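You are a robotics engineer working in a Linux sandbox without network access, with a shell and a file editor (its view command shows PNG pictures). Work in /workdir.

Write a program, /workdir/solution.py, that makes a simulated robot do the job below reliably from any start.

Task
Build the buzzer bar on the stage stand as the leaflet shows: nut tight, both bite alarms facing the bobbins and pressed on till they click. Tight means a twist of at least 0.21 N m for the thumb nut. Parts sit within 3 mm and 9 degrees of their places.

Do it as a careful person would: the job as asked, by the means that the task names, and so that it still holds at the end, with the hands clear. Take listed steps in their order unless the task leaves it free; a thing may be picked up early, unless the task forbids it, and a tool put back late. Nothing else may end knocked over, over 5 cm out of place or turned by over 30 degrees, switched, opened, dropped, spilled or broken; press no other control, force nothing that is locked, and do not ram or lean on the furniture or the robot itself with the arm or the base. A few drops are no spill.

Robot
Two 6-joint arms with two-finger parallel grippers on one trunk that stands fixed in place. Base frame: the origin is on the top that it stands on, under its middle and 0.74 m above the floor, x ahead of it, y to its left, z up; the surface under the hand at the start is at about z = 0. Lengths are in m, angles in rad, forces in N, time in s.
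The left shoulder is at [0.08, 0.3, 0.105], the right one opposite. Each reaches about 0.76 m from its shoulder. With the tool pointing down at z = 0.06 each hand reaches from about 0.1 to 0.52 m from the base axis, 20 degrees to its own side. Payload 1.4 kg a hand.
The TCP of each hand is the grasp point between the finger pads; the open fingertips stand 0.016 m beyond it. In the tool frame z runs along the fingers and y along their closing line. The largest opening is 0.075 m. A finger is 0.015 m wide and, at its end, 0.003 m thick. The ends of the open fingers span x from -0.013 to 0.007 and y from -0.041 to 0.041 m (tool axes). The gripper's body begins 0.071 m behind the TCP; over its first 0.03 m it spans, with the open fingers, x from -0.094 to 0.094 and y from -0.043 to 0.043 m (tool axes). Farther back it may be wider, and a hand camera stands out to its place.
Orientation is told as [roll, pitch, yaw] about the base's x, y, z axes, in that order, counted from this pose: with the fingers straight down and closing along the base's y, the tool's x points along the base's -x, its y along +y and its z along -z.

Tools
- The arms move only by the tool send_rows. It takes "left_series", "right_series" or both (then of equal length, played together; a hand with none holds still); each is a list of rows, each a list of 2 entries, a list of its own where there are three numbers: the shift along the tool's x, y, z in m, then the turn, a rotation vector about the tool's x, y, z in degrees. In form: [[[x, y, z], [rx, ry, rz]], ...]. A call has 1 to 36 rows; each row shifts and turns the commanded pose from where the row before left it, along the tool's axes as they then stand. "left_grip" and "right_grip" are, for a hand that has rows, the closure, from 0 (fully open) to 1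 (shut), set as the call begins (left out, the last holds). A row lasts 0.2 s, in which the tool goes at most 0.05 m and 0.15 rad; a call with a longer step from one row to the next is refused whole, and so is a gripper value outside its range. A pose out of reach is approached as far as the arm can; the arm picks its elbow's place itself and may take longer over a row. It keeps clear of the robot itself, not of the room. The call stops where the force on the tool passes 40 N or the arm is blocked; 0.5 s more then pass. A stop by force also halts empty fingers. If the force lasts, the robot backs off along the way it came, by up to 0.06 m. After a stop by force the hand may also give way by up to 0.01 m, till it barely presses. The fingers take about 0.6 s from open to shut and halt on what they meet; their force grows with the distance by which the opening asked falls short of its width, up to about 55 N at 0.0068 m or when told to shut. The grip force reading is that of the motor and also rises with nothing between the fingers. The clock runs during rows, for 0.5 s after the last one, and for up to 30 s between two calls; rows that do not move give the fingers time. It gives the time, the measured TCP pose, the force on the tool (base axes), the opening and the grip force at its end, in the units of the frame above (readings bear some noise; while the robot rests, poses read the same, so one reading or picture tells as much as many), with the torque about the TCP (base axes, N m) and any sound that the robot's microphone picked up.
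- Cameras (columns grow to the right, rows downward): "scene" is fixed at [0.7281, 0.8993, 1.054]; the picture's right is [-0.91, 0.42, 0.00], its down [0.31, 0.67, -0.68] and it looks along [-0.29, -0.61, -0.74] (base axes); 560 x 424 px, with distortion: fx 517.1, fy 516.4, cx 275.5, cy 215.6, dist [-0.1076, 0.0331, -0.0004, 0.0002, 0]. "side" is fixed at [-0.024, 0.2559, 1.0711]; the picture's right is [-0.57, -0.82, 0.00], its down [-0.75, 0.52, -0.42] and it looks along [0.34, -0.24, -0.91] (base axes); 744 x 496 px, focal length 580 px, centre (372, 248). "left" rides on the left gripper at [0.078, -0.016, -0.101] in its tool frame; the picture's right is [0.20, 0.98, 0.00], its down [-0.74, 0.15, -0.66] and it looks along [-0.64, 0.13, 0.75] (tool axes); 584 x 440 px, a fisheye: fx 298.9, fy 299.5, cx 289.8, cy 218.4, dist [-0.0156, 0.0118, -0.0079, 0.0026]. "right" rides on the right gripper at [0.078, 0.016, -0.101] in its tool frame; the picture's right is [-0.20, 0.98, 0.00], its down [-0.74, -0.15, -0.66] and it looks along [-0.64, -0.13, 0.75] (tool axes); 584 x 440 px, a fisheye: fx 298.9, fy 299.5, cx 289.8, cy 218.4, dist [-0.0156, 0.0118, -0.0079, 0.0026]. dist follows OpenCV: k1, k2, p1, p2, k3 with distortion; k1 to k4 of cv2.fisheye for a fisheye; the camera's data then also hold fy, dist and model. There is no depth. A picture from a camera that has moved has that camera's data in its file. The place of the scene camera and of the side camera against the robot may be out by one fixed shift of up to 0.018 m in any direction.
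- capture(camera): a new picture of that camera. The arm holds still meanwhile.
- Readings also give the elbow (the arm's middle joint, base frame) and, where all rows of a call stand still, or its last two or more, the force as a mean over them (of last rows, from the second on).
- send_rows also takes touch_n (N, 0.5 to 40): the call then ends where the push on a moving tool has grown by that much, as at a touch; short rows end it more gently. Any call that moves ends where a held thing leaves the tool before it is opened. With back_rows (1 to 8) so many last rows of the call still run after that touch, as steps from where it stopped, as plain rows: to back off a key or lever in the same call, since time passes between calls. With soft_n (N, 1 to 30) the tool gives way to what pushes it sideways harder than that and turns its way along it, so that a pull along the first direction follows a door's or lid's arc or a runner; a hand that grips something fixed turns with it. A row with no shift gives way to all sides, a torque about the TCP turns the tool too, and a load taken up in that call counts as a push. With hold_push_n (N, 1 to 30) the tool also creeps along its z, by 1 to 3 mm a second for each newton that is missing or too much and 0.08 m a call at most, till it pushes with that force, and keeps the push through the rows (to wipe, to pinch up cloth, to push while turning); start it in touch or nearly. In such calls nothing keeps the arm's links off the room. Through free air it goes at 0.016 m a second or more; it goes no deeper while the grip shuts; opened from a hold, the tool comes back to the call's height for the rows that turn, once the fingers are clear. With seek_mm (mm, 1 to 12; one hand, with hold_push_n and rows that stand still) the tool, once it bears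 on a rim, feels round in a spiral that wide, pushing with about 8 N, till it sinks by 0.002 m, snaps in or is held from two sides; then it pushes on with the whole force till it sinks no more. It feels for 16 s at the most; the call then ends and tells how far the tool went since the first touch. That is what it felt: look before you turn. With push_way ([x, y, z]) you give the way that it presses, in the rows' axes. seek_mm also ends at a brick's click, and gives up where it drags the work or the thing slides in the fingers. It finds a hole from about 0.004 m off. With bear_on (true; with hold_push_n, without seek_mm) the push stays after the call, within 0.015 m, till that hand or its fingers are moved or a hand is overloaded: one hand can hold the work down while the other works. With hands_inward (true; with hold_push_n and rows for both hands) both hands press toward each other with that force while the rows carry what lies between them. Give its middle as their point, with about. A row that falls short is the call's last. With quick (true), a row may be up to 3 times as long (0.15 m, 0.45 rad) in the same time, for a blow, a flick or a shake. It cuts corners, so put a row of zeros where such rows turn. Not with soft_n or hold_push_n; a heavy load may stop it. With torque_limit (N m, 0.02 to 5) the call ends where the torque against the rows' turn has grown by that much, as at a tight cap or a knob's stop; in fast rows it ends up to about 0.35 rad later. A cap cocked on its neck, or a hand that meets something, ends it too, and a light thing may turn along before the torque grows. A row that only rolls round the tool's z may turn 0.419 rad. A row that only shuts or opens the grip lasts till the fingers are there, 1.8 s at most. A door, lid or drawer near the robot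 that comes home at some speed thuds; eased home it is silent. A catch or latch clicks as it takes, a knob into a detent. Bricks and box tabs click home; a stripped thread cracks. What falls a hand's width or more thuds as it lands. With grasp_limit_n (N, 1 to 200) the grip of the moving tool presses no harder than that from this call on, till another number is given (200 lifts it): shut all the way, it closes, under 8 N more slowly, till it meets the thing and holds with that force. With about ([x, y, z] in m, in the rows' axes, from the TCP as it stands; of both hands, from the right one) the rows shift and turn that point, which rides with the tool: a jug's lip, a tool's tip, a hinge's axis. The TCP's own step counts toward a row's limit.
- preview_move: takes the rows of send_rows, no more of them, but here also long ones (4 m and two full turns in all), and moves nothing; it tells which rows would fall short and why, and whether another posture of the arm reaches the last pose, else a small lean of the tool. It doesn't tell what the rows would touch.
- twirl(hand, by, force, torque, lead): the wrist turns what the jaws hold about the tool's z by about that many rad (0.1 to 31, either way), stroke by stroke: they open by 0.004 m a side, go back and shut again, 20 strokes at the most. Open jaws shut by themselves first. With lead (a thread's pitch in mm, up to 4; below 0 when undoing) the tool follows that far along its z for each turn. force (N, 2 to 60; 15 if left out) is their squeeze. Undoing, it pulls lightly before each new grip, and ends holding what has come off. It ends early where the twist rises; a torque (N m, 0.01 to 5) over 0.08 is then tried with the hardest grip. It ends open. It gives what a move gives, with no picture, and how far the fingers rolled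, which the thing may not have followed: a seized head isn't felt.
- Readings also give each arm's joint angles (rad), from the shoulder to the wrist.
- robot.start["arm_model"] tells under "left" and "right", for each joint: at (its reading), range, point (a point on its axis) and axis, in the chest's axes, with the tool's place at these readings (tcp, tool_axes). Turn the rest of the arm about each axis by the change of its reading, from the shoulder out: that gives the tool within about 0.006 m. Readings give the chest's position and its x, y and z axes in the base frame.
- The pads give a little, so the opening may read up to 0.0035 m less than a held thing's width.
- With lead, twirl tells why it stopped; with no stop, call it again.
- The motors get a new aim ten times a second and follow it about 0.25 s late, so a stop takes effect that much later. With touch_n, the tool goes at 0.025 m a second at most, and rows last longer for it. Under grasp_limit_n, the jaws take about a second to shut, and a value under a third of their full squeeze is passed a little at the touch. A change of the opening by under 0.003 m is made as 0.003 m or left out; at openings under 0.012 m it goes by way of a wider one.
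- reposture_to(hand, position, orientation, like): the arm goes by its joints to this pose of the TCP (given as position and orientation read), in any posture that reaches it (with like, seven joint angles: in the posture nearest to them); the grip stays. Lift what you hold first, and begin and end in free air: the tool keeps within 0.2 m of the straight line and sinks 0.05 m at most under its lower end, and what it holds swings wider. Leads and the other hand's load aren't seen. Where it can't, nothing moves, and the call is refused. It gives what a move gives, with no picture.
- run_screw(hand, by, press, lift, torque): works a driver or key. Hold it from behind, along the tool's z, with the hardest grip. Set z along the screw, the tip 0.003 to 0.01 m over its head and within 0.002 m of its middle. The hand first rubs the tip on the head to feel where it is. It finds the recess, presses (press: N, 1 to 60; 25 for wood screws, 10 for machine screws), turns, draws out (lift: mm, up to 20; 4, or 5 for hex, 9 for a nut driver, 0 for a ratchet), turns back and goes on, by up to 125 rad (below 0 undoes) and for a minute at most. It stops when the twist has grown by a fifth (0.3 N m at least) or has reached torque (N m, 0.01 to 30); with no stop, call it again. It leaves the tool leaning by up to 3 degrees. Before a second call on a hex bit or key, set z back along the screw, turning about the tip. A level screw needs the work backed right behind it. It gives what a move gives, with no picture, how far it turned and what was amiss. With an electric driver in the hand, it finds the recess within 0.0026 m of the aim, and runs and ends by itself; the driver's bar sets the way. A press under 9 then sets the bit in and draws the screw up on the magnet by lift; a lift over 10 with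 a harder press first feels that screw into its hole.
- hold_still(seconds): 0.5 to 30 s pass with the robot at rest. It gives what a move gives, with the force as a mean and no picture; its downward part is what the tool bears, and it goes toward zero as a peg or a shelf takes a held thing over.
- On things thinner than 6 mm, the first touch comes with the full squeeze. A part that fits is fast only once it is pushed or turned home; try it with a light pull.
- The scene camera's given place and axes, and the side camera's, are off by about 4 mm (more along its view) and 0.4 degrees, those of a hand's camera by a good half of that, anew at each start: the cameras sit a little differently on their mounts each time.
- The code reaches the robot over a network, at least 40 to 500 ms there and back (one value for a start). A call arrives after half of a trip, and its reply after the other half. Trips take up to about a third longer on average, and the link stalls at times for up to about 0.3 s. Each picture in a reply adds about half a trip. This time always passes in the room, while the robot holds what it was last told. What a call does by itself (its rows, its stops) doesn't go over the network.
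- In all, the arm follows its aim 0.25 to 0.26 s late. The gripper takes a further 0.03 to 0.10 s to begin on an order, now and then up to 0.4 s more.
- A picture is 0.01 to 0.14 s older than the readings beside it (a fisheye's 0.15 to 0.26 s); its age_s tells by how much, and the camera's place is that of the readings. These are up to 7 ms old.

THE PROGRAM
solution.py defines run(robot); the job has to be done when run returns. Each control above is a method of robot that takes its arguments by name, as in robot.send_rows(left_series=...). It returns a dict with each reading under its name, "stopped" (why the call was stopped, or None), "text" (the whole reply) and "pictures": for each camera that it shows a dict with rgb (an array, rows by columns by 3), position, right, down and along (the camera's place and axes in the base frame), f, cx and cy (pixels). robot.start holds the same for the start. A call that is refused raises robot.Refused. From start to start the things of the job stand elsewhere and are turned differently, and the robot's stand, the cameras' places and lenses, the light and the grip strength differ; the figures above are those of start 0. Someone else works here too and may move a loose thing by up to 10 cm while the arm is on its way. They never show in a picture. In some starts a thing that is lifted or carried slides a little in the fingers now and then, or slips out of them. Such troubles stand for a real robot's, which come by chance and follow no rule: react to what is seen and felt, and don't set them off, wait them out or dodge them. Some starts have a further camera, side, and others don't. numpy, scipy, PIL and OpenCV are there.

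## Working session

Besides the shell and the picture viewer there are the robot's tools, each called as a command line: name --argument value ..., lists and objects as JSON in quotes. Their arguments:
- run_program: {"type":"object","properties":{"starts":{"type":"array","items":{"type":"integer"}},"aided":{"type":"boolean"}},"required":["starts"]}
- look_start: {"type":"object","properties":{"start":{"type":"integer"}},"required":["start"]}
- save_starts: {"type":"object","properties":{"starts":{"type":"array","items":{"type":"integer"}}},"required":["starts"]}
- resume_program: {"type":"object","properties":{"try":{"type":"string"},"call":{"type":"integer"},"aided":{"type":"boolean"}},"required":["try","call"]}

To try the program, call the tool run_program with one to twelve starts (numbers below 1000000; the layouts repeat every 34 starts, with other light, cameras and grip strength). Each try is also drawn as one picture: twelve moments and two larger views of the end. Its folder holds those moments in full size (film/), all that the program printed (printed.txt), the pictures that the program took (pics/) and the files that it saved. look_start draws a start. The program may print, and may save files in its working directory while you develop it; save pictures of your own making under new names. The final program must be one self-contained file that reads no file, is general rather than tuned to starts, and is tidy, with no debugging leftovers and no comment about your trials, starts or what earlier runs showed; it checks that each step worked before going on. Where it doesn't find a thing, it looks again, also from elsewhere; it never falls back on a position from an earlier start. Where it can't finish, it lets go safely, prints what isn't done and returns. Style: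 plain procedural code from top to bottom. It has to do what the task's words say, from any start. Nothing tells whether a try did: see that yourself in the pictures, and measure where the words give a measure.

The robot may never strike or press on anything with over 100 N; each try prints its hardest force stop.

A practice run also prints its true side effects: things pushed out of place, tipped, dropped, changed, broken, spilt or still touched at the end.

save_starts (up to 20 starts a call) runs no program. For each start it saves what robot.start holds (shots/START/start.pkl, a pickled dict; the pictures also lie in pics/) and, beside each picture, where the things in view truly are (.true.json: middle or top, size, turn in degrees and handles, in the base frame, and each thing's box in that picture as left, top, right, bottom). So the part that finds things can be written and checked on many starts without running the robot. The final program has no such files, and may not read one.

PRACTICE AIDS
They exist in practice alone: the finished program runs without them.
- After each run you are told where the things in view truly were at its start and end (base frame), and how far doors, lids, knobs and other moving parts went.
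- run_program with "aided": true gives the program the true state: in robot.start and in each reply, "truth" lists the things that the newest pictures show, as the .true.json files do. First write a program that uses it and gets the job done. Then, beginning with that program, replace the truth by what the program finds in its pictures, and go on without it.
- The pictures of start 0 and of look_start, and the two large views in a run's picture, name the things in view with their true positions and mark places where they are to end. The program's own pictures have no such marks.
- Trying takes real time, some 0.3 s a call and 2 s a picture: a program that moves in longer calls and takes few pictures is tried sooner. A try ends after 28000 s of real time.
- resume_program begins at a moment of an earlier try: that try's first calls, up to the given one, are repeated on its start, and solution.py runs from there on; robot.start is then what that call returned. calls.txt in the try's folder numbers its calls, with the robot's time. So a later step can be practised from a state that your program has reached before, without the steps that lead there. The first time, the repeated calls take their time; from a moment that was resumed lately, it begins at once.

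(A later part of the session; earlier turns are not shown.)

```bash
cd /workdir; cat src/a_geom.py src/b_solids.py src/c_models.py
```

```text
import functools
import itertools
import math

import cv2
import numpy as np
from scipy.ndimage import distance_transform_edt
from scipy.spatial.transform import Rotation

MM = 0.001
DEG = math.pi / 180
HANDS = ("left", "right")
UP = np.array([0.0, 0.0, 1.0])


# ---------------------------------------------------------------- geometry

def shift(x=0.0, y=0.0, z=0.0):
    pose = np.eye(4)
    pose[:3, 3] = x, y, z
    return pose


def turn(axis, angle):
    """Turn about x, y or z (axis 0, 1, 2); an array of angles gives an array of poses."""
    angle = np.asarray(angle, float)
    pose = np.zeros(angle.shape + (4, 4))
    i, j = (axis + 1) % 3, (axis + 2) % 3
    pose[..., axis, axis] = pose[..., 3, 3] = 1
    pose[..., i, i] = pose[..., j, j] = np.cos(angle)
    pose[..., j, i] = np.sin(angle)
    pose[..., i, j] = -np.sin(angle)
    return pose


def rot_x(angle):
    return turn(0, angle)


def rot_y(angle):
    return turn(1, angle)


def rot_z(angle):
    return turn(2, angle)


def inv(pose):
    out = np.zeros_like(pose)
    out[..., :3, :3] = np.swapaxes(pose[..., :3, :3], -1, -2)
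    out[..., :3, 3] = -np.einsum("...ij,...j->...i", out[..., :3, :3], pose[..., :3, 3])
    out[..., 3, 3] = 1
    return out


def carry(pose, points):
    """Points (n, 3) given in a frame, told in the frame that the pose (or poses) is told in."""
    return np.asarray(points) @ np.swapaxes(pose[..., :3, :3], -1, -2) + pose[..., None, :3, 3]


def from_step(step):
    """The pose of a shift (first three numbers) and a rotation vector (last three)."""
    pose = shift(*step[:3])
    pose[:3, :3] = cv2.Rodrigues(np.array(step[3:6], float))[0]
    return pose


def to_step(pose):
    return np.r_[pose[:3, 3], Rotation.from_matrix(pose[:3, :3]).as_rotvec()]


def blend(a, b, share):
    return a @ from_step(to_step(inv(a) @ b) * share)


def wrap(angle, period=2 * math.pi):
    return (angle + period / 2) % period - period / 2


def unit(v):
    return v / (np.linalg.norm(v, axis=-1, keepdims=True) + 1e-12)


def yaw_of(pose):
    return math.atan2(pose[1, 0] - pose[0, 1], pose[0, 0] + pose[1, 1])


def tilt_of(pose):
    return math.acos(np.clip(pose[2, 2], -1, 1))


def level(x, y, z, yaw):
    return shift(x, y, z) @ rot_z(yaw)


# ---------------------------------------------------------------- the arms

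DOWN = np.diag([-1.0, 1.0, -1.0, 1.0])
SIDE = {"left": 1, "right": -1}
SHOULDER_OUT, UPPER_ARM, FOREARM, WRIST, TCP = 0.02, 0.264, (-0.06, 0.245), 0.074, (0.044, 0.0, 0.1663)
JOINT_LOW = np.array([-2.2, -0.75, 0.45, -1.535, -1.45, -2.059])
JOINT_HIGH = np.array([2.2, 2.05, 3.05, 1.535, 1.45, 2.059])


def arm_base(hand):
    return np.array([0.06, 0.3 * SIDE[hand], 0.105])


def joint_frames(hand, q):
    """The frames of the six joints and of the tool, for joint angles of shape (..., 6)."""
    q = np.asarray(q, float)
    offsets = [arm_base(hand), (SHOULDER_OUT, 0, 0), (0, 0, UPPER_ARM), (FOREARM[0], 0, FOREARM[1]),
               (0, 0, WRIST), (0, 0, 0)]
    frames, pose = [], np.eye(4)
    for i, axis in enumerate((2, 1, 1, 1, 0, 2)):
        pose = pose @ shift(*offsets[i]) @ turn(axis, q[..., i])
        frames.append(pose)
    return frames + [pose @ shift(*TCP)]


def tool_at(hand, q):
    return joint_frames(hand, q)[6]


def joints_for(hand, pose):
    """Joint angles for tool poses (..., 4, 4), and how far they stay from their limits."""
    axes = pose[..., :3, :3]
    wrist = pose[..., :3, 3] - axes @ np.array(TCP) - arm_base(hand)
    swing = np.arctan2(wrist[..., 1], wrist[..., 0])
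    axes = rot_z(-swing)[..., :3, :3] @ axes
    pitch = np.arctan2(axes[..., 0, 2], axes[..., 2, 2])
    out = np.hypot(wrist[..., 0], wrist[..., 1]) - SHOULDER_OUT - WRIST * np.sin(pitch)
    up = wrist[..., 2] - WRIST * np.cos(pitch)
    fore = math.hypot(*FOREARM)
    bend = np.arccos(np.clip((out ** 2 + up ** 2 - UPPER_ARM ** 2 - fore ** 2) / (2 * UPPER_ARM * fore), -1, 1))
    shoulder = np.arctan2(out, up) - np.arctan2(fore * np.sin(bend), UPPER_ARM + fore * np.cos(bend))
    elbow = bend - math.atan2(*FOREARM)
    q = np.stack([swing, shoulder, elbow, wrap(pitch - shoulder - elbow), -np.arcsin(np.clip(axes[..., 1, 2], -1, 1)),
                  np.arctan2(axes[..., 1, 0], axes[..., 1, 1])], -1)
    return q, np.minimum(q - JOINT_LOW, JOINT_HIGH - q).min(-1)


def read_pose(reply, hand):
    pose = shift(*reply[hand + "_position"])
    pose[:3, :3] = Rotation.from_euler("xyz", reply[hand + "_orientation"]).as_matrix()
    return pose @ DOWN


def camera_mount(hand):
    s = SIDE[hand]
    u, _, v = np.linalg.svd(np.array([[0.2 * s, -0.74, -0.644], [0.98, 0.153 * s, 0.132 * s], [0, -0.657, 0.754]]))
    pose = shift(0.078, -0.016 * s, -0.101)
    pose[:3, :3] = u @ v
    return pose


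# ---------------------------------------------------------------- solids

PAINTS = ("table", "black", "grey", "steel", "red", "blue", "brass", "lime", "wood", "paper", "hand")
PAINT = {name: number for number, name in enumerate(PAINTS)}
STEEL, RED, BLUE = PAINT["steel"], PAINT["red"], PAINT["blue"]


def rect(x0, x1, y0, y1, z, corner=0.0):
    """A ring of points (mm) round a rectangle, with rounded corners if asked."""
    ring = []
    for k, (x, y) in enumerate(((x1 - corner, y1 - corner), (x0 + corner, y1 - corner),
                                (x0 + corner, y0 + corner), (x1 - corner, y0 + corner))):
        for a in (np.array([0, 0.5, 1]) + k) * math.pi / 2 if corner else [0]:
            ring.append((x + corner * math.cos(a), y + corner * math.sin(a), z))
    return np.array(ring)


def square(x, y, z, width):
    return rect(x - width / 2, x + width / 2, y - width / 2, y + width / 2, z)


def circle(x, y, z, width, count=16):
    a = np.arange(count) * 2 * math.pi / count
    radius = width / (1 + math.cos(math.pi / count))
    return np.c_[x + radius * np.cos(a), y + radius * np.sin(a), np.full(count, z)]


def face_plane(corners, middle):
    spokes = corners - corners.mean(0)
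    normal = unit(np.cross(spokes, np.roll(spokes, -1, 0)).sum(0))
    normal *= np.sign(normal @ (corners.mean(0) - middle))
    return np.r_[normal, (corners @ normal).max()]


def faces_of(rings):
    """The planes of the two ends, and row by row those of the sides, of a solid lofted through rings."""
    middle, count = rings.mean((0, 1)), rings.shape[1]
    sides = [[face_plane(np.array([a[i], a[(i + 1) % count], b[(i + 1) % count], b[i]]), middle) for i in range(count)]
             for a, b in zip(rings, rings[1:])]
    return [face_plane(rings[0], middle), face_plane(rings[-1], middle)], sides


def solid(paint, *rings, hole=None, pose=np.eye(4), edges=True):
    """A convex solid lofted through rings (mm), with a six-sided hull. A hole is a ring drawn on both end faces."""
    rings = np.array(rings, float)
    low, high = rings.min((0, 1)), rings.max((0, 1))
    hull = rings if rings.shape[:2] == (2, 4) else [rect(low[0], high[0], low[1], high[1], z) for z in (low[2], high[2])]
    rings, hull = carry(pose, rings * MM), carry(pose, np.array(hull) * MM)
    levels, count = rings.shape[:2]
    ends, sides = faces_of(rings)
    lines = []
    for k, i in itertools.product(range(levels), range(count)):
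        below, above = ends[0] if k == 0 else sides[k - 1][i], ends[1] if k == levels - 1 else sides[k][i]
        lines.append((rings[k, i], rings[k, (i + 1) % count], below[:3], above[:3], 0))
        if k < levels - 1:
            lines.append((rings[k, i], rings[k + 1, i], sides[k][i - 1][:3], sides[k][i][:3], int(count > 6)))
    if hole is not None:
        for end, ring in zip(ends, rings[[0, -1]]):
            rim = np.c_[hole[:, :2] * MM, np.full(len(hole), ring[0, 2])]
            lines += [(a, b, end[:3], end[:3], 2) for a, b in zip(rim, np.roll(rim, -1, 0))]
    hull_ends, hull_sides = faces_of(hull)
    middle = hull.mean((0, 1))
    return dict(paint=PAINT[paint], points=rings.reshape(-1, 3), planes=np.vstack([ends] + sides),
                lines=lines if edges else [], middle=middle, radius=np.linalg.norm(hull - middle, axis=2).max(),
                corners=hull.reshape(8, 3), walls=np.vstack([hull_ends] + hull_sides))


def block(paint, x0, x1, y0, y1, z0, z1, **more):
    return solid(paint, rect(x0, x1, y0, y1, z0), rect(x0, x1, y0, y1, z1), **more)


def rod(paint, x, y, z0, z1, width, **more):
    return solid(paint, circle(x, y, z0, width), circle(x, y, z1, width), **more)


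def model(solids, spacing=1.5 * MM):
    """Gathers solids into arrays, with sample points along all their edges."""
    shape = {key: np.array([s[key] for s in solids]) for key in ("paint", "middle", "radius", "corners", "walls")}
    points = np.vstack([s["points"] for s in solids])
    centre = (points.min(0) + points.max(0)) / 2
    shape.update(planes=[s["planes"] for s in solids], points=points, centre=centre,
                 size=np.linalg.norm(points - centre, axis=1).max())
    lines = [line + (number,) for number, s in enumerate(solids) for line in s["lines"]]
    if lines:
        a, b, first, second, kind, owner = (np.array(column) for column in zip(*lines))
        length = np.linalg.norm(b - a, axis=1)
        counts = np.maximum(1, np.round(length / spacing)).astype(int)
        line = np.repeat(np.arange(len(lines)), counts)
        share = np.concatenate([(np.arange(n) + 0.5) / n for n in counts])
        shape.update(at=a[line] + (b - a)[line] * share[:, None], way=unit(b - a)[line], first=first[line],
                     second=second[line], kind=kind[line], owner=owner[line], length=(length / counts)[line])
    return shape


def cast(things, eye, rays):
    """For unit rays from an eye: distance to the first solid, its paint, and which of the (model, pose) pairs it is."""
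    depth, paint, which = np.full(len(rays), np.inf), np.zeros(len(rays), int), np.full(len(rays), -1)
    for number, (shape, pose) in enumerate(things):
        origin, ways = (eye - pose[:3, 3]) @ pose[:3, :3], rays @ pose[:3, :3]
        toward = shape["middle"] - origin
        along = ways @ toward.T
        near = ((toward ** 2).sum(1) - np.maximum(along, 0) ** 2) < shape["radius"] ** 2
        for k in np.flatnonzero(near.any(0)):
            some = np.flatnonzero(near[:, k])
            planes = shape["planes"][k]
            slope = ways[some] @ planes[:, :3].T
            reach = (planes[:, 3] - planes[:, :3] @ origin) / np.where(slope == 0, 1e-12, slope)
            enter, leave = np.where(slope < 0, reach, 0).max(1), np.where(slope >= 0, reach, np.inf).min(1)
            hit = (enter > 0) & (enter < leave) & (enter < depth[some])
            depth[some[hit]], paint[some[hit]], which[some[hit]] = enter[hit], shape["paint"][k], number
    return depth, paint, which


# ---------------------------------------------------------------- cameras

def camera_pose(picture):
    u, _, v = np.linalg.svd(np.c_[picture["right"], picture["down"], picture["along"]])
    pose = shift(*picture["position"])
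    pose[:3, :3] = u @ v
    return pose


def project(picture, points):
    """Pixels of points that are told in the camera's own frame."""
    x, y, z = points[..., 0], points[..., 1], points[..., 2]
    k = picture.get("dist", np.zeros(5))
    if picture.get("model") == "fisheye":
        off = np.hypot(x, y) + 1e-12
        angle = np.minimum(np.arctan2(off, z), 1.5)
        scale = angle * (1 + sum(k[i] * angle ** (2 * i + 2) for i in range(4))) / off
        a, b = x * scale, y * scale
    else:
        a, b = np.clip(x / np.maximum(z, 1e-6), -1.2, 1.2), np.clip(y / np.maximum(z, 1e-6), -1.2, 1.2)
        r2 = a * a + b * b
        scale = 1 + r2 * (k[0] + r2 * (k[1] + r2 * k[4]))
        a, b = (a * scale + 2 * k[2] * a * b + k[3] * (r2 + 2 * a * a),
                b * scale + k[2] * (r2 + 2 * b * b) + 2 * k[3] * a * b)
    return np.stack([picture["f"] * a + picture["cx"], picture.get("fy", picture["f"]) * b + picture["cy"]], -1)


def rays_of(picture, pixels):
    """Unit rays, in the camera's own frame, through pixels."""
    focal = np.array([picture["f"], picture.get("fy", picture["f"])])
    flat = (pixels - [picture["cx"], picture["cy"]]) / focal
    for _ in range(4):
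        if picture.get("model") == "fisheye":
            angle = np.linalg.norm(flat, axis=-1, keepdims=True) + 1e-9
            rays = np.concatenate([flat * np.sin(angle) / angle, np.cos(angle)], -1)
        else:
            rays = unit(np.concatenate([flat, np.ones_like(flat[..., :1])], -1))
        flat = flat + (pixels - project(picture, rays)) / focal
    return rays


def sample(image, pixels):
    """Values of an image at pixels of any shape (..., 2)."""
    flat = pixels.reshape(-1, 2).astype(np.float32)
    grid = np.vstack([flat, np.zeros((-len(flat) % 512, 2), np.float32)]).reshape(-1, 512, 2)
    values = cv2.remap(image, grid, None, cv2.INTER_LINEAR, borderMode=cv2.BORDER_REPLICATE)
    return values.reshape((-1,) + image.shape[2:])[:len(flat)].reshape(pixels.shape[:-1] + image.shape[2:])


# ---------------------------------------------------------------- the things of the job
# Measures in mm. Seen from the front of the finished set, x runs to the right, y to the back and z up.

def stand_solids():
    washers = [rod("steel", 44 * i, 31.5 * j, 7.5, 8.4, 17.7) for i in (-1, 1) for j in (-1, 1)]
    return [block("black", -54.3, 54.3, -41.7, 41.7, 0, 7.5), *washers,
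            solid("steel", circle(0, 0, 7.5, 34), circle(0, 0, 13.4, 34), circle(0, 0, 17.5, 22)),
            rod("steel", 0, 0, 17.5, 55.4, 21.8), rod("steel", 0, 0, 55.4, 61.5, 27),
            solid("steel", square(0, 0, 61.5, 11.9), square(0, 0, 71.4, 11.9), square(0, 0, 74.3, 8)),
            rod("steel", 0, 0, 74.3, 91, 7.7)]


def bar_solids():
    solids = [block("black", -14.3, 14.3, -14.3, 14.3, 0, 12.8, hole=square(0, 0, 0, 12.4))]
    for s in (-1, 1):
        a, b = np.array([13 * s, 1.8]), np.array([85 * s, -36])
        across = unit((b - a)[::-1] * [-1, 1]) * 6.4
        ring = np.array([a - across, b - across, b + across, a + across])
        solids += [solid("black", np.c_[ring, [0] * 4], np.c_[ring, [12.8] * 4]), rod("black", 85 * s, -30, 0, 13, 29),
                   solid("steel", *(square(85 * s, -30, z, width) for z, width in ((13, 9.8), (40.5, 9.8), (43.6, 6))))]
    return solids


def arm_solids():
    return [block("steel", -12.7, 12.7, -12.7, 12.7, 0.2, 7.5, hole=square(0, 0, 0, 11.1)),
            block("steel", -4.7, 4.7, -50.5, -12, 0.8, 6.2), solid("steel", circle(0, -58, 1, 19), circle(0, -58, 7.7, 17.9)),
            rod("steel", 0, -58, 7.7, 27.2, 4.1)]


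def ears_solids():
    rods = [part for x in (-18, 18) for part in (rod("grey", x, 24, 6.6, 112, 5.2), rod("lime", x, 24, 112, 119.3, 6.7))]
    return [block("black", -12.7, 12.7, -12.7, 14.5, 0, 6.8, hole=square(0, 0, 0, 10.9)),
            block("black", -23.5, 23.5, 13.6, 29.7, 0, 6.6), *rods]


def alarm_solids(colour):
    horns = [solid("grey", rect(*sorted((4.1 * s, 21 * s)), -11.4, 11.4, 62.5),
                   rect(*sorted((14.9 * s, 20 * s)), -11.4, 11.4, 85.5)) for s in (-1, 1)]
    body = solid("grey", rect(-18.5, 18.5, -11.5, 11.5, 13.6, 1.5), rect(-20.7, 20.7, -13.7, 13.7, 16.4, 2.9),
                 rect(-20.7, 20.7, -13.7, 13.7, 62.5, 2.9))
    knobs = [rod("steel", x, 45, 13.7, 19.5, 10, pose=rot_x(math.pi / 2), edges=False) for x in (-10, 10)]
    return [block(colour, -10.7, 10.7, -10.7, 10.7, 0, 13.6, hole=square(0, 0, 0, 11)), body, *horns, *knobs]


def bobbin_solids(colour):
    return [rod("steel", 0, 0, 0, 4.5, 19.4), rod(colour, 0, 0, 4.5, 22.6, 19),
            rod("steel", 0, 0, 22.6, 26.6, 19.4, hole=circle(0, 0, 0, 5.6, 10))]


def nut_solids():
    return [rod("brass", 0, 0, 0.2, 11.6, 29.1, hole=circle(0, 0, 0, 8.5, 10))]


def peg_solids():
    return [block("wood", -34.6, 34.6, -34.6, 34.6, 0, 11), rod("wood", 0, 0, 11, 22.6, 7)]


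def leaflet_solids():
    return [block("paper", -210, 210, 0, 3, 0, 305, pose=shift(0, -0.0965, 0.002) @ rot_x(-30 * DEG)),
            solid("paper", rect(-170, 170, -80, 96, 0), rect(-170, 170, 15, 20, 180), edges=False)]


WALL = model([block("table", -900, 900, 105, 200, 0, 900, edges=False)])


# ---------------------------------------------------------------- the robot's shape

OPEN = 0.075
# Cuts through a finger: z, the span in x, and the thickness. The first set encloses it, the second traces its tip.
FINGER_CUTS = ((16, -7, 6.5, 3.4), (-4, -23, 7, 6.5), (-35, -46, 9, 15), (-48, -66, 9, 20), (-56, -100, 9, 24),
               (-69, -100, 9, 24))
TIP_CUTS = ((16, -5.2, 5.4, 3.3), (3.7, -16.3, 4.7, 5.0), (-30, -38.7, 9.7, 10.3))


def finger_solids(cuts, side, inner=0.0):
    rings = [[(x1, side * inner, z), (x1, side * (inner + thick), z), (x0, side * (inner + thick), z), (x0, side * inner, z)]
             for z, x0, x1, thick in cuts]
    return [solid("hand", a, b) for a, b in zip(rings, rings[1:])]


def palm_solids(hand):
    camera = camera_mount(hand)
    return [block("hand", -92, 7, -45, 45, -95, -62), rod("hand", -44, 0, -150, -95, 62),
            block("hand", -16, 16, -16, 16, -34, -2, pose=camera),
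            solid("hand", *([(x, y + j, z + k) for j, k in ((-7, -7), (7, -7), (7, 7), (-7, 7))]
                            for x, y, z in ((-15, 0, -125), (80, -16 * SIDE[hand], -118))))]


FINGERS = {side: model(finger_solids(FINGER_CUTS, side)) for side in (-1, 1)}
OPEN_TIPS = model(finger_solids(TIP_CUTS, -1, 37.8) + finger_solids(TIP_CUTS, 1, 37.8))
PALMS = {hand: model(palm_solids(hand)) for hand in HANDS}
LINKS = [model([block("hand", *size, edges=False) for size in sizes]) for sizes in (
    [(-35, 55, -45, 45, -50, 35)],
    [(-30, 30, -33, 33, -20, 215), (-34, 34, -45, 45, 215, 298)],
    [(-90, 30, -33, 33, -32, 40), (-88, -32, -30, 30, 40, 190), (-92, -28, -40, 40, 190, 278)],
    [(-90, 30, -33, 33, 20, 106)],
    [(-36, 36, -32, 32, -32, 20)])]
FIXTURES = model([rod("hand", 0, 0, 0, 75, 116, edges=False), rod("hand", 0, 0, 75, 900, 72, edges=False)]
                 + [block("hand", 14, 106, y - 48, y + 48, 0, 66, edges=False) for y in (-300, 300)]
                 + [block("hand", 6, 116, y - 106, y + 106, 0, 6, edges=False) for y in (-300, 300)])


def hand_bodies(hand, tool, opening):
    return [(FINGERS[side], tool @ shift(0, side * opening / 2, 0)) for side in (-1, 1)] + [(PALMS[hand], tool)]


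# ---------------------------------------------------------------- the set as the leaflet shows it

def lying(shape, tilt):
    """The pose in which a shape, tilted like this, rests on the table."""
    return shift(0, 0, -carry(tilt, shape["points"])[:, 2].min()) @ tilt


def kind(solids, clear, tilts=(), steady=1, turns=1, spacing=1.5 * MM, slack=(0.0, 0.0, 0.006)):
    """A sort of thing: its shape, the share of its edges that shows in a clear sight of it, the ways it can lie
    and how many of them need no prop, how many turns about z leave it the same,
    and by what shift, turn and share of its distance a fit of it may be out."""
    shape = model(solids, spacing)
    return dict(shape=shape, clear=clear, steady=steady, turns=turns, slack=slack,
                rests=[np.eye(4)] + [lying(shape, tilt) for tilt in tilts])


ALARM_TILTS = [rot_x(angle * DEG) for angle in (81, 97, 68)]
KINDS = {
    "leaflet": kind(leaflet_solids(), 0.88, spacing=8 * MM),
    "stand": kind(stand_solids(), 0.73, turns=2),
    "bar": kind(bar_solids(), 0.7),
    "ears": kind(ears_solids(), 0.84),
    "red alarm": kind(alarm_solids("red"), 0.73, ALARM_TILTS, steady=2),
    "blue alarm": kind(alarm_solids("blue"), 0.73, ALARM_TILTS, steady=2),
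    "peg block": kind(peg_solids(), 0.68, turns=4, slack=(4 * MM, 4 * DEG, 0.02)),
    "nut": kind(nut_solids(), 0.85, turns=24, slack=(0.0, 0.0, 0.012)),
    "red bobbin": kind(bobbin_solids("red"), 0.7, turns=24, slack=(0.0, DEG, 0.018)),
    "blue bobbin": kind(bobbin_solids("blue"), 0.7, turns=24, slack=(0.0, DEG, 0.018)),
    "arm": kind(arm_solids(), 0.57, slack=(0.2 * MM, 0.7 * DEG, 0.025)),
}
PAIRS = ("peg block", "ears", "arm")
```

```bash
cd /workdir; cat src/d_edges.py src/e_world.py
```

```text
# ---------------------------------------------------------------- fitting a model to a picture

# Each paint against the table's colour: lightness, blueness and greenness, and how much they vary.
PAINT_TONE = np.array([[1.0, 0.0, 0.0], [0.2, 0.1, 0.0], [0.5, 0.3, 0.0], [1.0, 0.35, 0.0], [0.55, -0.7, -0.4],
                       [0.9, 1.3, -0.1], [0.7, -0.7, 0.25], [1.1, -0.3, 0.6], [1.45, 0.05, 0.05], [1.9, 0.7, 0.0],
                       [0.45, 0.25, 0.0]])
PAINT_SPREAD = np.array([[0.2, 0.05, 0.03], [0.1, 0.1, 0.03], [0.2, 0.15, 0.03], [0.7, 0.25, 0.05], [0.3, 0.3, 0.15],
                         [0.5, 0.5, 0.15], [0.5, 0.3, 0.1], [0.5, 0.4, 0.2], [0.2, 0.1, 0.06], [0.7, 0.4, 0.1],
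                         [0.25, 0.15, 0.03]])
CHANNEL_GAIN = np.array([1.0, 1.3, 2.0], np.float32)


def pixel_rays(picture, step):
    rows, columns = picture["rgb"].shape[:2]
    grid = np.stack(np.meshgrid(np.arange(0, columns, step), np.arange(0, rows, step)), -1) + (step - 1) / 2
    return rays_of(picture, grid)


def make_view(picture, camera, blockers):
    """A picture's colours against the table's, and for each pixel how far the robot lets it see."""
    rows, columns = picture["rgb"].shape[:2]
    rays = pixel_rays(picture, 4)
    ways = rays.reshape(-1, 3) @ camera[:3, :3].T
    free = np.minimum(cast(blockers, camera[:3, 3], ways)[0], 9).reshape(rays.shape[:2]).astype(np.float32)
    if picture.get("model") == "fisheye":
        free[rays[..., 2] < math.cos(1.0)] = 0
    small = cv2.resize(picture["rgb"], free.shape[::-1], interpolation=cv2.INTER_AREA).reshape(-1, 3).astype(np.float32)
    ground = camera[:2, 3] + ways[:, :2] * (camera[2, 3] / np.maximum(-ways[:, 2], 1e-3))[:, None]
    red, green, blue = small.T
    woody = (free.ravel() > 8) & (red > 1.1 * green) & (green > 1.08 * blue) & (blue > 0.33 * red) & (red > 30)
    near = woody & (np.linalg.norm(ground - [0.33, 0.08], axis=1) < 0.45)
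    chosen = small[near] if near.sum() > 300 else small[woody] if woody.sum() > 50 else np.array([[130.0, 95.0, 65.0]])
    bright = chosen.sum(1)
    table = np.median(chosen / bright[:, None], axis=0) * np.median(bright)
    mix = np.array([[1, 1, 1], [-3, 0, 3], [-1.5, 3, -1.5]]) / 3 / table
    tone = cv2.transform(picture["rgb"].astype(np.float32), mix.astype(np.float32))
    free = cv2.resize(cv2.erode(free, np.ones((3, 3))), None, fx=4, fy=4, interpolation=cv2.INTER_NEAREST)
    free = np.ascontiguousarray(free[:rows, :columns])
    free[:3] = free[-3:] = free[:, :3] = free[:, -3:] = 0
    return dict(picture=picture, tone=tone, free=free, blurred={})


def blurred(view, scale):
    scale = 0.7 * 1.5 ** round(math.log(max(scale, 0.7) / 0.7, 1.5))
    if scale not in view["blurred"]:
        view["blurred"][scale] = cv2.GaussianBlur(view["tone"], (0, 0), scale)
    return view["blurred"][scale]


def outline(view, shape, pose, others, most):
    """The edge samples that a model at this pose (in the camera's frame) should show, and what they should look like."""
    picture, axes = view["picture"], pose[:3, :3]
    at = carry(pose, shape["at"])
    first, second = (((shape[key] @ axes.T) * at).sum(1) < 0 for key in ("first", "second"))
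    keep = np.flatnonzero(np.where(shape["kind"] == 1, first != second, first | second))
    pixel = project(picture, at[keep])
    along = (project(picture, at[keep] + 1e-4 * shape["way"][keep] @ axes.T) - pixel) / 1e-4
    length = np.linalg.norm(along, axis=1) * shape["length"][keep]
    stride = max(length.sum() / (2.5 * most), 2.0)
    some = np.flatnonzero(np.diff(np.floor(np.cumsum(length) / stride), prepend=0) > 0)
    keep, pixel, across = keep[some], pixel[some], unit(along[some])[:, ::-1] * [1, -1]
    span = np.maximum(length[some], stride)
    distance = np.linalg.norm(at[keep], axis=1)
    rays = rays_of(picture, np.vstack([pixel, pixel - 1.5 * across, pixel + 1.5 * across]))
    depth, paint, which = (a.reshape(3, -1) for a in cast([(shape, pose)] + others, np.zeros(3), rays))
    hidden = (depth[0] < distance - 2 * MM) | ((depth[1:] < distance - 6 * MM) & (which[1:] > 0)).any(0)
    same, own = paint[1] == paint[2], shape["paint"][shape["owner"][keep]]
    thin = (which[1:] != 0).all(0)
    step = np.abs(np.minimum(depth[1], 9) - np.minimum(depth[2], 9)) > 3 * MM
    weight = np.where(same, np.where(own == PAINT["steel"], np.where(step, 0.5, 0.35), 0.15), 1.0)
    weight[same & np.isin(own, [PAINT["black"], PAINT["hand"]])] = 0
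    dull = np.isin(paint[1:], [PAINT["black"], PAINT["grey"], PAINT["hand"]]).all(0)
    weight[dull & ~same] = 0.3
    weight[shape["kind"][keep] == 2] = 0.4
    shown = ~hidden & ~thin & (weight > 0)
    contrast = PAINT_TONE[paint[2]] - PAINT_TONE[paint[1]]
    sure = np.abs(contrast) > np.hypot(PAINT_SPREAD[paint[1]], PAINT_SPREAD[paint[2]])
    sign = np.where(sure, np.sign(contrast), 0)
    loose = np.where(sure, 0, np.where(sure[:, 1:].any(1, keepdims=True), [0.45, 0.3, 0.3], [0.8, 0.6, 0.3]))
    fields = dict(index=keep, at=shape["at"][keep], across=across, weight=weight, span=span,
                  sign=(sign * CHANNEL_GAIN).astype(np.float32), loose=(loose * CHANNEL_GAIN).astype(np.float32))
    return {key: value[shown] for key, value in fields.items()}


def edge_strength(before, after, sign, loose):
    change = after - before
    wanted = np.maximum(change * sign, 0) + np.abs(change) * loose
    return np.sqrt((wanted * wanted).sum(-1)) / (0.35 + 0.5 * np.abs(before[..., 0] + after[..., 0]))


def moved(pose, steps):
    """Poses after small steps (n, 6): a shift, and a turn about the pose's origin, both in the outer frame's axes."""
    poses = np.tile(pose, (len(steps), 1, 1))
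    poses[:, :3, :3] = Rotation.from_rotvec(steps[:, 3:]).as_matrix() @ pose[:3, :3]
    poses[:, :3, 3] += steps[:, :3]
    return poses


def pixel_slopes(picture, pose, points):
    """Pixels of a model's points and their derivatives (n, 2, 6) by a small step of the pose."""
    at = carry(pose, points)
    pixel = project(picture, at)
    by_shift = np.stack([(project(picture, at + 1e-5 * e) - pixel) / 1e-5 for e in np.eye(3)], -1)
    return pixel, np.concatenate([by_shift, np.cross((at - pose[:3, 3])[:, None], by_shift)], -1)


def root_of(cov):
    values, vectors = np.linalg.eigh(cov)
    return vectors * np.sqrt(np.maximum(values, 1e-14))


def rate_poses(view, marks, poses, scale):
    """How well the picture's edges agree with the marks at each pose, from 0 to 1."""
    at = carry(poses, marks["at"]).astype(np.float32)
    pixel = project(view["picture"], at)
    image, reach = blurred(view, 0.6 * scale), marks["across"] * max(scale, 1.3)
    strength = edge_strength(sample(image, pixel - reach), sample(image, pixel + reach), marks["sign"], marks["loose"])
    seen = sample(view["free"], pixel) > np.linalg.norm(at, axis=-1)
    return np.where(seen, strength ** 2 / (strength ** 2 + 0.22 ** 2), 0.35) @ marks["weight"] / marks["weight"].sum()


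def search_steps(view, marks, pose, root, rng):
    """The few best steps, in units of the prior's root, found from coarse to fine."""
    slopes = pixel_slopes(view["picture"], pose, marks["at"])[1] @ root
    values, vectors = np.linalg.eigh(np.einsum("nij,nik->jk", slopes, slopes) / len(slopes))
    spread = np.sqrt(np.maximum(values, 1e-9))
    if spread.max() < 1.5:
        return [np.zeros(6)]
    size = np.ptp(project(view["picture"], carry(pose, marks["at"])), axis=0).max()
    scale = float(np.clip(spread.max() / 2.5, 1.5, np.clip(size / 14, 2, 7)))
    count = int(np.clip(8 * np.prod(np.maximum(1, 2 * spread / scale)), 150, 3000))
    tries = np.vstack([np.zeros(6), rng.normal(size=(count, 6)) * 1.3]) * np.where(spread > 0.4 * scale, 1, 0.2)
    while True:
        marks_won = rate_poses(view, marks, moved(pose, tries @ (root @ vectors).T), scale) - 0.004 * (tries ** 2).sum(1)
        best = []
        for k in np.argsort(-marks_won)[:200]:
            if len(best) < (6 if scale > 3 else 3) and all(np.linalg.norm((tries[k] - b) * spread) > 1.7 * scale for b in best):
                best.append(tries[k])
        if scale < 1.6:
            return [vectors @ b for b in best]
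        reach = 1 / np.sqrt(1 + (spread / (0.7 * scale)) ** 2)
        tries = np.vstack([best] + [b + rng.normal(size=(70, 6)) * reach for b in best])
        scale = max(1.5, scale / 1.5)


def find_edges(view, marks, pose, reach):
    """For each mark: the places (pixels along its normal) and strengths of the edges near it, and its slopes."""
    pixel, slopes = pixel_slopes(view["picture"], pose, marks["at"])
    across = marks["across"]
    places = np.arange(-reach - 1, reach + 1.25, 0.5)
    line = pixel[:, None] + places[:, None] * across[:, None]
    sideways = across[:, None, ::-1] * [1.3, -1.3]
    profile = sum(sample(blurred(view, 0.7), line + k * sideways) for k in (-1, 0, 1)) / 3
    before, after, sign, loose = profile[:, :-4], profile[:, 4:], marks["sign"][:, None], marks["loose"][:, None]
    strength = edge_strength(before, after, sign, loose)
    steep = strength * (0.35 + 0.5 * np.abs(before[..., 0] + after[..., 0]))
    a, b, c = steep[:, :-2], steep[:, 1:-1], steep[:, 2:]
    peak = (b > a) & (b >= c)
    places = places[3:-3] + np.where(peak, 0.25 * (a - c) / np.minimum(a - 2 * b + c, -1e-9), 0)
    distance = np.linalg.norm(carry(pose, marks["at"]), axis=1)
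    seen = sample(view["free"], pixel) > distance
    return places, np.where(peak, strength[:, 1:-1], 0), np.einsum("ni,nij->nj", across, slopes), seen


def match_edges(places, strengths, expected, width):
    """Where each mark's edge most likely lies, and how surely."""
    power = strengths ** 2 / (strengths ** 2 + 0.25 ** 2) * np.maximum(strengths - 0.04, 0)
    odds = power * np.exp(-0.5 * ((places - expected[:, None]) / width) ** 2)
    total = odds.sum(1) + 1e-12
    return (odds * places).sum(1) / total, total / (total + 0.012)


def polish(view, shape, pose, others, root, step):
    """Refines a step on the edges; tells the share of the edges found and what they say about the step."""
    for reach, widths in ((6, (2.5, 1.8, 1.3, 1.0)), (4, (1.2, 0.9, 0.8, 0.8))):
        now = moved(pose, (root @ step)[None])[0]
        marks = outline(view, shape, now, others, 350)
        if len(marks["at"]) < 8:
            return None
        places, strengths, slopes, seen = find_edges(view, marks, now, reach)
        slopes, start = slopes @ root, step
        worth = marks["weight"] * seen * np.minimum(marks["span"], 10)
        for width in widths:
            found, sure = match_edges(places, strengths, slopes @ (step - start), width)
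            weights = worth * sure / 10 / 0.6 ** 2
            facts = slopes.T @ (slopes * weights[:, None])
            pull = slopes.T @ (weights * (found + slopes @ start))
            step = np.linalg.solve(facts + np.eye(6), pull)
    if worth.sum() < 12:
        return None
    share = worth @ sure / worth.sum()
    whole = marks["weight"] @ np.minimum(marks["span"], 10)
    return dict(step=step, facts=facts, pull=pull, share=share, length=worth.sum(), seen=worth.sum() / whole,
                merit=(share - 0.5) * math.sqrt(worth.sum() / whole) - 0.004 * step @ step,
                pose=moved(pose, (root @ step)[None])[0])


def fit_model(view, shape, pose, others, root, rng):
    """The best fit of a model near a pose in the camera's frame; the root tells how far it may be off."""
    marks = outline(view, shape, pose, others, 90)
    if len(marks["at"]) < 8:
        return None
    fits = [polish(view, shape, pose, others, root, step) for step in search_steps(view, marks, pose, root, rng)]
    return max((fit for fit in fits if fit), key=lambda fit: fit["merit"], default=None)


# ---------------------------------------------------------------- telling paints apart

# Each paint's log lightness, blueness and greenness against the table near it, and how much they vary.
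PAINT_HUE = np.array([[-0.05, 0.0, 0.0], [-1.9, 0.1, -0.02], [-1.0, 0.2, -0.02], [-0.25, 0.26, -0.04], [-0.9, -1.1, -0.5],
                      [-0.8, 1.1, -0.28], [-0.85, -0.87, 0.23], [0.0, -0.25, 0.45], [0.3, 0.02, 0.02], [0.6, 0.41, -0.07]])
PAINT_RANGE = np.array([[0.16, 0.05, 0.018], [0.65, 0.25, 0.06], [0.6, 0.22, 0.045], [0.55, 0.17, 0.035], [0.7, 0.45, 0.18],
                        [0.7, 0.4, 0.11], [0.45, 0.25, 0.08], [0.45, 0.22, 0.12], [0.13, 0.06, 0.018], [0.4, 0.09, 0.025]])


def evidence(view):
    """For each paint, how strongly each pixel speaks for it (up to 1) or against it (down to -1)."""
    if "evidence" not in view:
        tone = blurred(view, 0.7)
        light = np.maximum(tone[..., 0], 0.02)
        hue = [np.log(light), tone[..., 1] / (light + 0.1), tone[..., 2] / (light + 0.1)]
        woody = np.float32((np.abs(hue[1]) < 0.1) & (np.abs(hue[0] + 0.3) < 0.9))
        small = [cv2.resize(a, None, fx=0.125, fy=0.125, interpolation=cv2.INTER_AREA) for a in (hue[0] * woody, woody)]
        ground = cv2.GaussianBlur(small[0], (0, 0), 6) / (cv2.GaussianBlur(small[1], (0, 0), 6) + 0.02)
        hue[0] = hue[0] - cv2.resize(ground, light.shape[::-1])
        odds = np.array([-sum(2.5 * np.log1p(((a - m) / (2 * s)) ** 2) + math.log(s) for a, m, s in zip(hue, mean.tolist(), spread.tolist()))
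                         for mean, spread in zip(PAINT_HUE, PAINT_RANGE)])
        odds[0] = np.maximum(odds[0], odds[PAINT["wood"]] - 2)
        odds[STEEL] = np.maximum(odds[STEEL], odds[PAINT["paper"]] - 1)
        rival = np.maximum(odds[0], odds.max(0) - 3)
        view["evidence"] = np.clip((odds - rival) / 2, -1, 1)
        view["evidence"][0] = np.clip((odds[0] - odds[1:].max(0)) / 2, -1, 1)
    return view["evidence"]


def agreement(view, shape, pose, others):
    """How well the colours agree, from -1 to 1, where a model at this pose (in the camera's frame) would show:
    over all of it, and on the paints that tell it from its like."""
    corners = project(view["picture"], carry(pose, shape["points"]))
    low, high = np.maximum(corners.min(0), 0), np.minimum(corners.max(0), np.array(view["free"].shape[::-1]) - 1)
    pixels = np.stack(np.meshgrid(*np.linspace(low, high, 48).T), -1).reshape(-1, 2)
    depth, paint, which = cast([(shape, pose)] + others, np.zeros(3), rays_of(view["picture"], pixels))
    shown = (which == 0) & (sample(view["free"], pixels) > depth)
    if shown.sum() < 12:
        return 0.0, 0.0
    columns, rows = np.round(pixels[shown]).astype(int).T
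    marks, paint = evidence(view)[:, rows, columns], paint[shown]
    weights = np.bincount(paint)[paint] ** -0.5
    side = 1.0 * (paint == RED) - (paint == BLUE)
    colour = side @ (np.maximum(marks[RED], 0) - np.maximum(marks[BLUE], 0)) / (np.abs(side).sum() + 10)
    return weights @ marks[paint, np.arange(len(paint))] / weights.sum(), colour


# ---------------------------------------------------------------- what is known: one Kalman filter for arms and things
# An arm's errors: joint offsets, its base, its tool, its camera, a wobble that changes as it moves, and sag.

OFFSET, BASE, TOOL, LENS, WOBBLE, SAG = (slice(k, k + 6) for k in range(0, 36, 6))
WOBBLE_SPREAD = np.r_[[0.6 * MM] * 3, [0.15 * DEG] * 3]
ARM_SPREAD = np.r_[np.array([0.7, 1.0, 1.0, 4.0, 3.0, 2.0]) * DEG, np.array([14, 14, 9]) * MM, [0.6 * DEG] * 3,
                   [1.5 * MM] * 3, [0.4 * DEG] * 3, [2.5 * MM] * 3, [0.5 * DEG] * 3, WOBBLE_SPREAD,
                   np.array([0.001, 0.3, 0.3, 0.5, 0.5, 0.001]) * DEG]


def new_world(robot):
    names = [name for name in KINDS for _ in range(2 if name in PAIRS else 1)] + ["nut"]
    size = len(ARM_SPREAD)
    things = [dict(KINDS[name], name=name, pose=None, holder=None, seat=None, sure=False, sights=0, last=0, failures=[],
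                   at=slice(2 * size + 6 * k, 2 * size + 6 * k + 6)) for k, name in enumerate(names)]
    arms = {}
    for k, hand in enumerate(HANDS):
        read = read_pose(robot.start, hand)
        arms[hand] = dict(hand=hand, error=np.zeros(size), at=slice(k * size, (k + 1) * size), aim=read, read=read,
                          q=joints_for(hand, read)[0], opening=robot.start[hand + "_grip_width"], load=None,
                          offset=np.zeros(6), checks=0, studied=False,
                          mount=inv(read) @ camera_pose(robot.start["pictures"][hand]))
    return dict(robot=robot, rng=np.random.default_rng(1), arms=arms, things=things[:-1], probe=things[-1], reply=robot.start,
                looks=0, clicked=False, cov=np.diag(np.r_[ARM_SPREAD, ARM_SPREAD, np.zeros(6 * len(things))] ** 2))


def named(world, name):
    return [thing for thing in world["things"] if thing["name"] == name]


def partner(world, arm):
    return next(other for other in world["arms"].values() if other is not arm)


def true_joints(q, error):
    lean = np.cumsum(q[..., 1:4], -1)
    loads = np.stack([0 * q[..., 0], np.sin(lean[..., 0]), np.sin(lean[..., 1]), np.sin(lean[..., 2]),
                      np.sin(q[..., 4]), 0 * q[..., 0]], -1)
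    return q + error[OFFSET] + error[SAG] * loads


def true_ends(hand, error):
    """What the errors put before and after the arm's own kinematics."""
    base = shift(*arm_base(hand))
    return base @ from_step(error[BASE]) @ inv(base), from_step(error[TOOL] + error[WOBBLE])


def frames_of(arm, q, error=None):
    """Where the links and the tool truly are when the joints read q."""
    error = arm["error"] if error is None else error
    before, after = true_ends(arm["hand"], error)
    frames = [before @ frame for frame in joint_frames(arm["hand"], true_joints(q, error))]
    return frames[:6] + [frames[6] @ after]


def tool_of(arm, error=None):
    return frames_of(arm, arm["q"], error)[6]


def lens_of(arm, error=None):
    return arm["mount"] @ from_step((arm["error"] if error is None else error)[LENS])


def camera_of(arm, error=None):
    return tool_of(arm, error) @ lens_of(arm, error)


def joints_to(arm, tools):
    """The joint readings that truly put the tool at these poses, and how far they stay from their limits."""
    before, after = true_ends(arm["hand"], arm["error"])
    q = wanted = joints_for(arm["hand"], inv(before) @ tools @ inv(after))[0]
    for _ in range(2):
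        q = q + wanted - true_joints(q, arm["error"])
    return q, np.minimum(q - JOINT_LOW, JOINT_HIGH - q).min(-1)


def pose_of(world, thing):
    return tool_of(world["arms"][thing["holder"]]) @ thing["pose"] if thing["holder"] else thing["pose"]


def adjoint(pose):
    """Turns a small step told in a pose's own frame into the same motion told in the outer frame."""
    axes = pose[:3, :3]
    return np.block([[axes, np.cross(pose[:3, 3], axes.T).T], [np.zeros((3, 3)), axes]])


def arm_twist(world, arm, frame_of):
    """How a frame on an arm moves (6 rows) with each of the filter's numbers."""
    twist, back = np.zeros((6, len(world["cov"]))), inv(frame_of(arm))
    change = np.array([frame_of(arm, arm["error"] + 1e-6 * e) @ back for e in np.eye(len(ARM_SPREAD))]) / 1e-6
    twist[:, arm["at"]] = np.c_[change[:, :3, 3], change[:, 2, 1], change[:, 0, 2], change[:, 1, 0]].T
    return twist


def twist_of(world, thing):
    twist = np.zeros((6, len(world["cov"])))
    if thing["holder"]:
        twist = arm_twist(world, world["arms"][thing["holder"]], tool_of)
    twist[:, thing["at"]] = adjoint(pose_of(world, thing))
    return twist


def put(world, thing, pose, spread, axes, follows=None, holder=None):
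    """Sets a thing's pose, in the room or in a hand. It shares the doubt of what it follows, and has a spread
    of its own along and about the axes of a given frame."""
    cov, at = world["cov"], thing["at"]
    rows = np.zeros((6, len(cov))) if follows is None else adjoint(inv(pose)) @ follows
    shared = rows @ cov
    cov[at], cov[:, at] = shared, shared.T
    cov[at, at] = shared @ rows.T
    thing.update(pose=pose, holder=holder, sure=True)
    loosen(world, thing, spread, axes)


def loosen(world, thing, spread, axes):
    root = adjoint(inv(thing["pose"]) @ axes) * spread
    root[5] *= thing["turns"] < 8
    world["cov"][thing["at"], thing["at"]] += root @ root.T


def doubt_of(world, thing):
    """How far, roughly, a thing's place may be off."""
    return math.sqrt(np.trace(world["cov"][thing["at"], thing["at"]][:3, :3]))


def learn(world, rows, facts, pull):
    """The filter's update, from what was learnt about some combinations (rows) of its numbers."""
    cov = world["cov"]
    shared = cov @ rows.T
    gain = shared @ np.linalg.inv(np.eye(len(rows)) + facts @ rows @ shared)
    change = gain @ pull
    cov -= gain @ facts @ shared.T
    cov[:] = (cov + cov.T) / 2
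    for arm in world["arms"].values():
        arm["error"] = arm["error"] + change[arm["at"]]
    for thing in world["things"] + [world["probe"]]:
        if thing["pose"] is not None:
            thing["pose"] = thing["pose"] @ from_step(change[thing["at"]])


def note_pose(world, arm, read):
    """Takes in a new reading of the tool's pose. The farther the arm went, the less is left of its old wobble."""
    q = joints_for(arm["hand"], read)[0]
    travel = np.abs(q - arm["q"]).max()
    keep = math.exp(-travel / 0.4 - min(travel / 0.03, 0.15))
    at = np.arange(len(world["cov"]))[arm["at"]][WOBBLE]
    world["cov"][at] *= keep
    world["cov"][:, at] *= keep
    world["cov"][at, at] += (1 - keep ** 2) * WOBBLE_SPREAD ** 2
    arm["error"][WOBBLE] *= keep
    arm.update(read=read, q=q)


def arm_bodies(arm, q=None, opening=None):
    frames = frames_of(arm, arm["q"] if q is None else q)
    return list(zip(LINKS, frames)) + hand_bodies(arm["hand"], frames[6], arm["opening"] if opening is None else opening)
```

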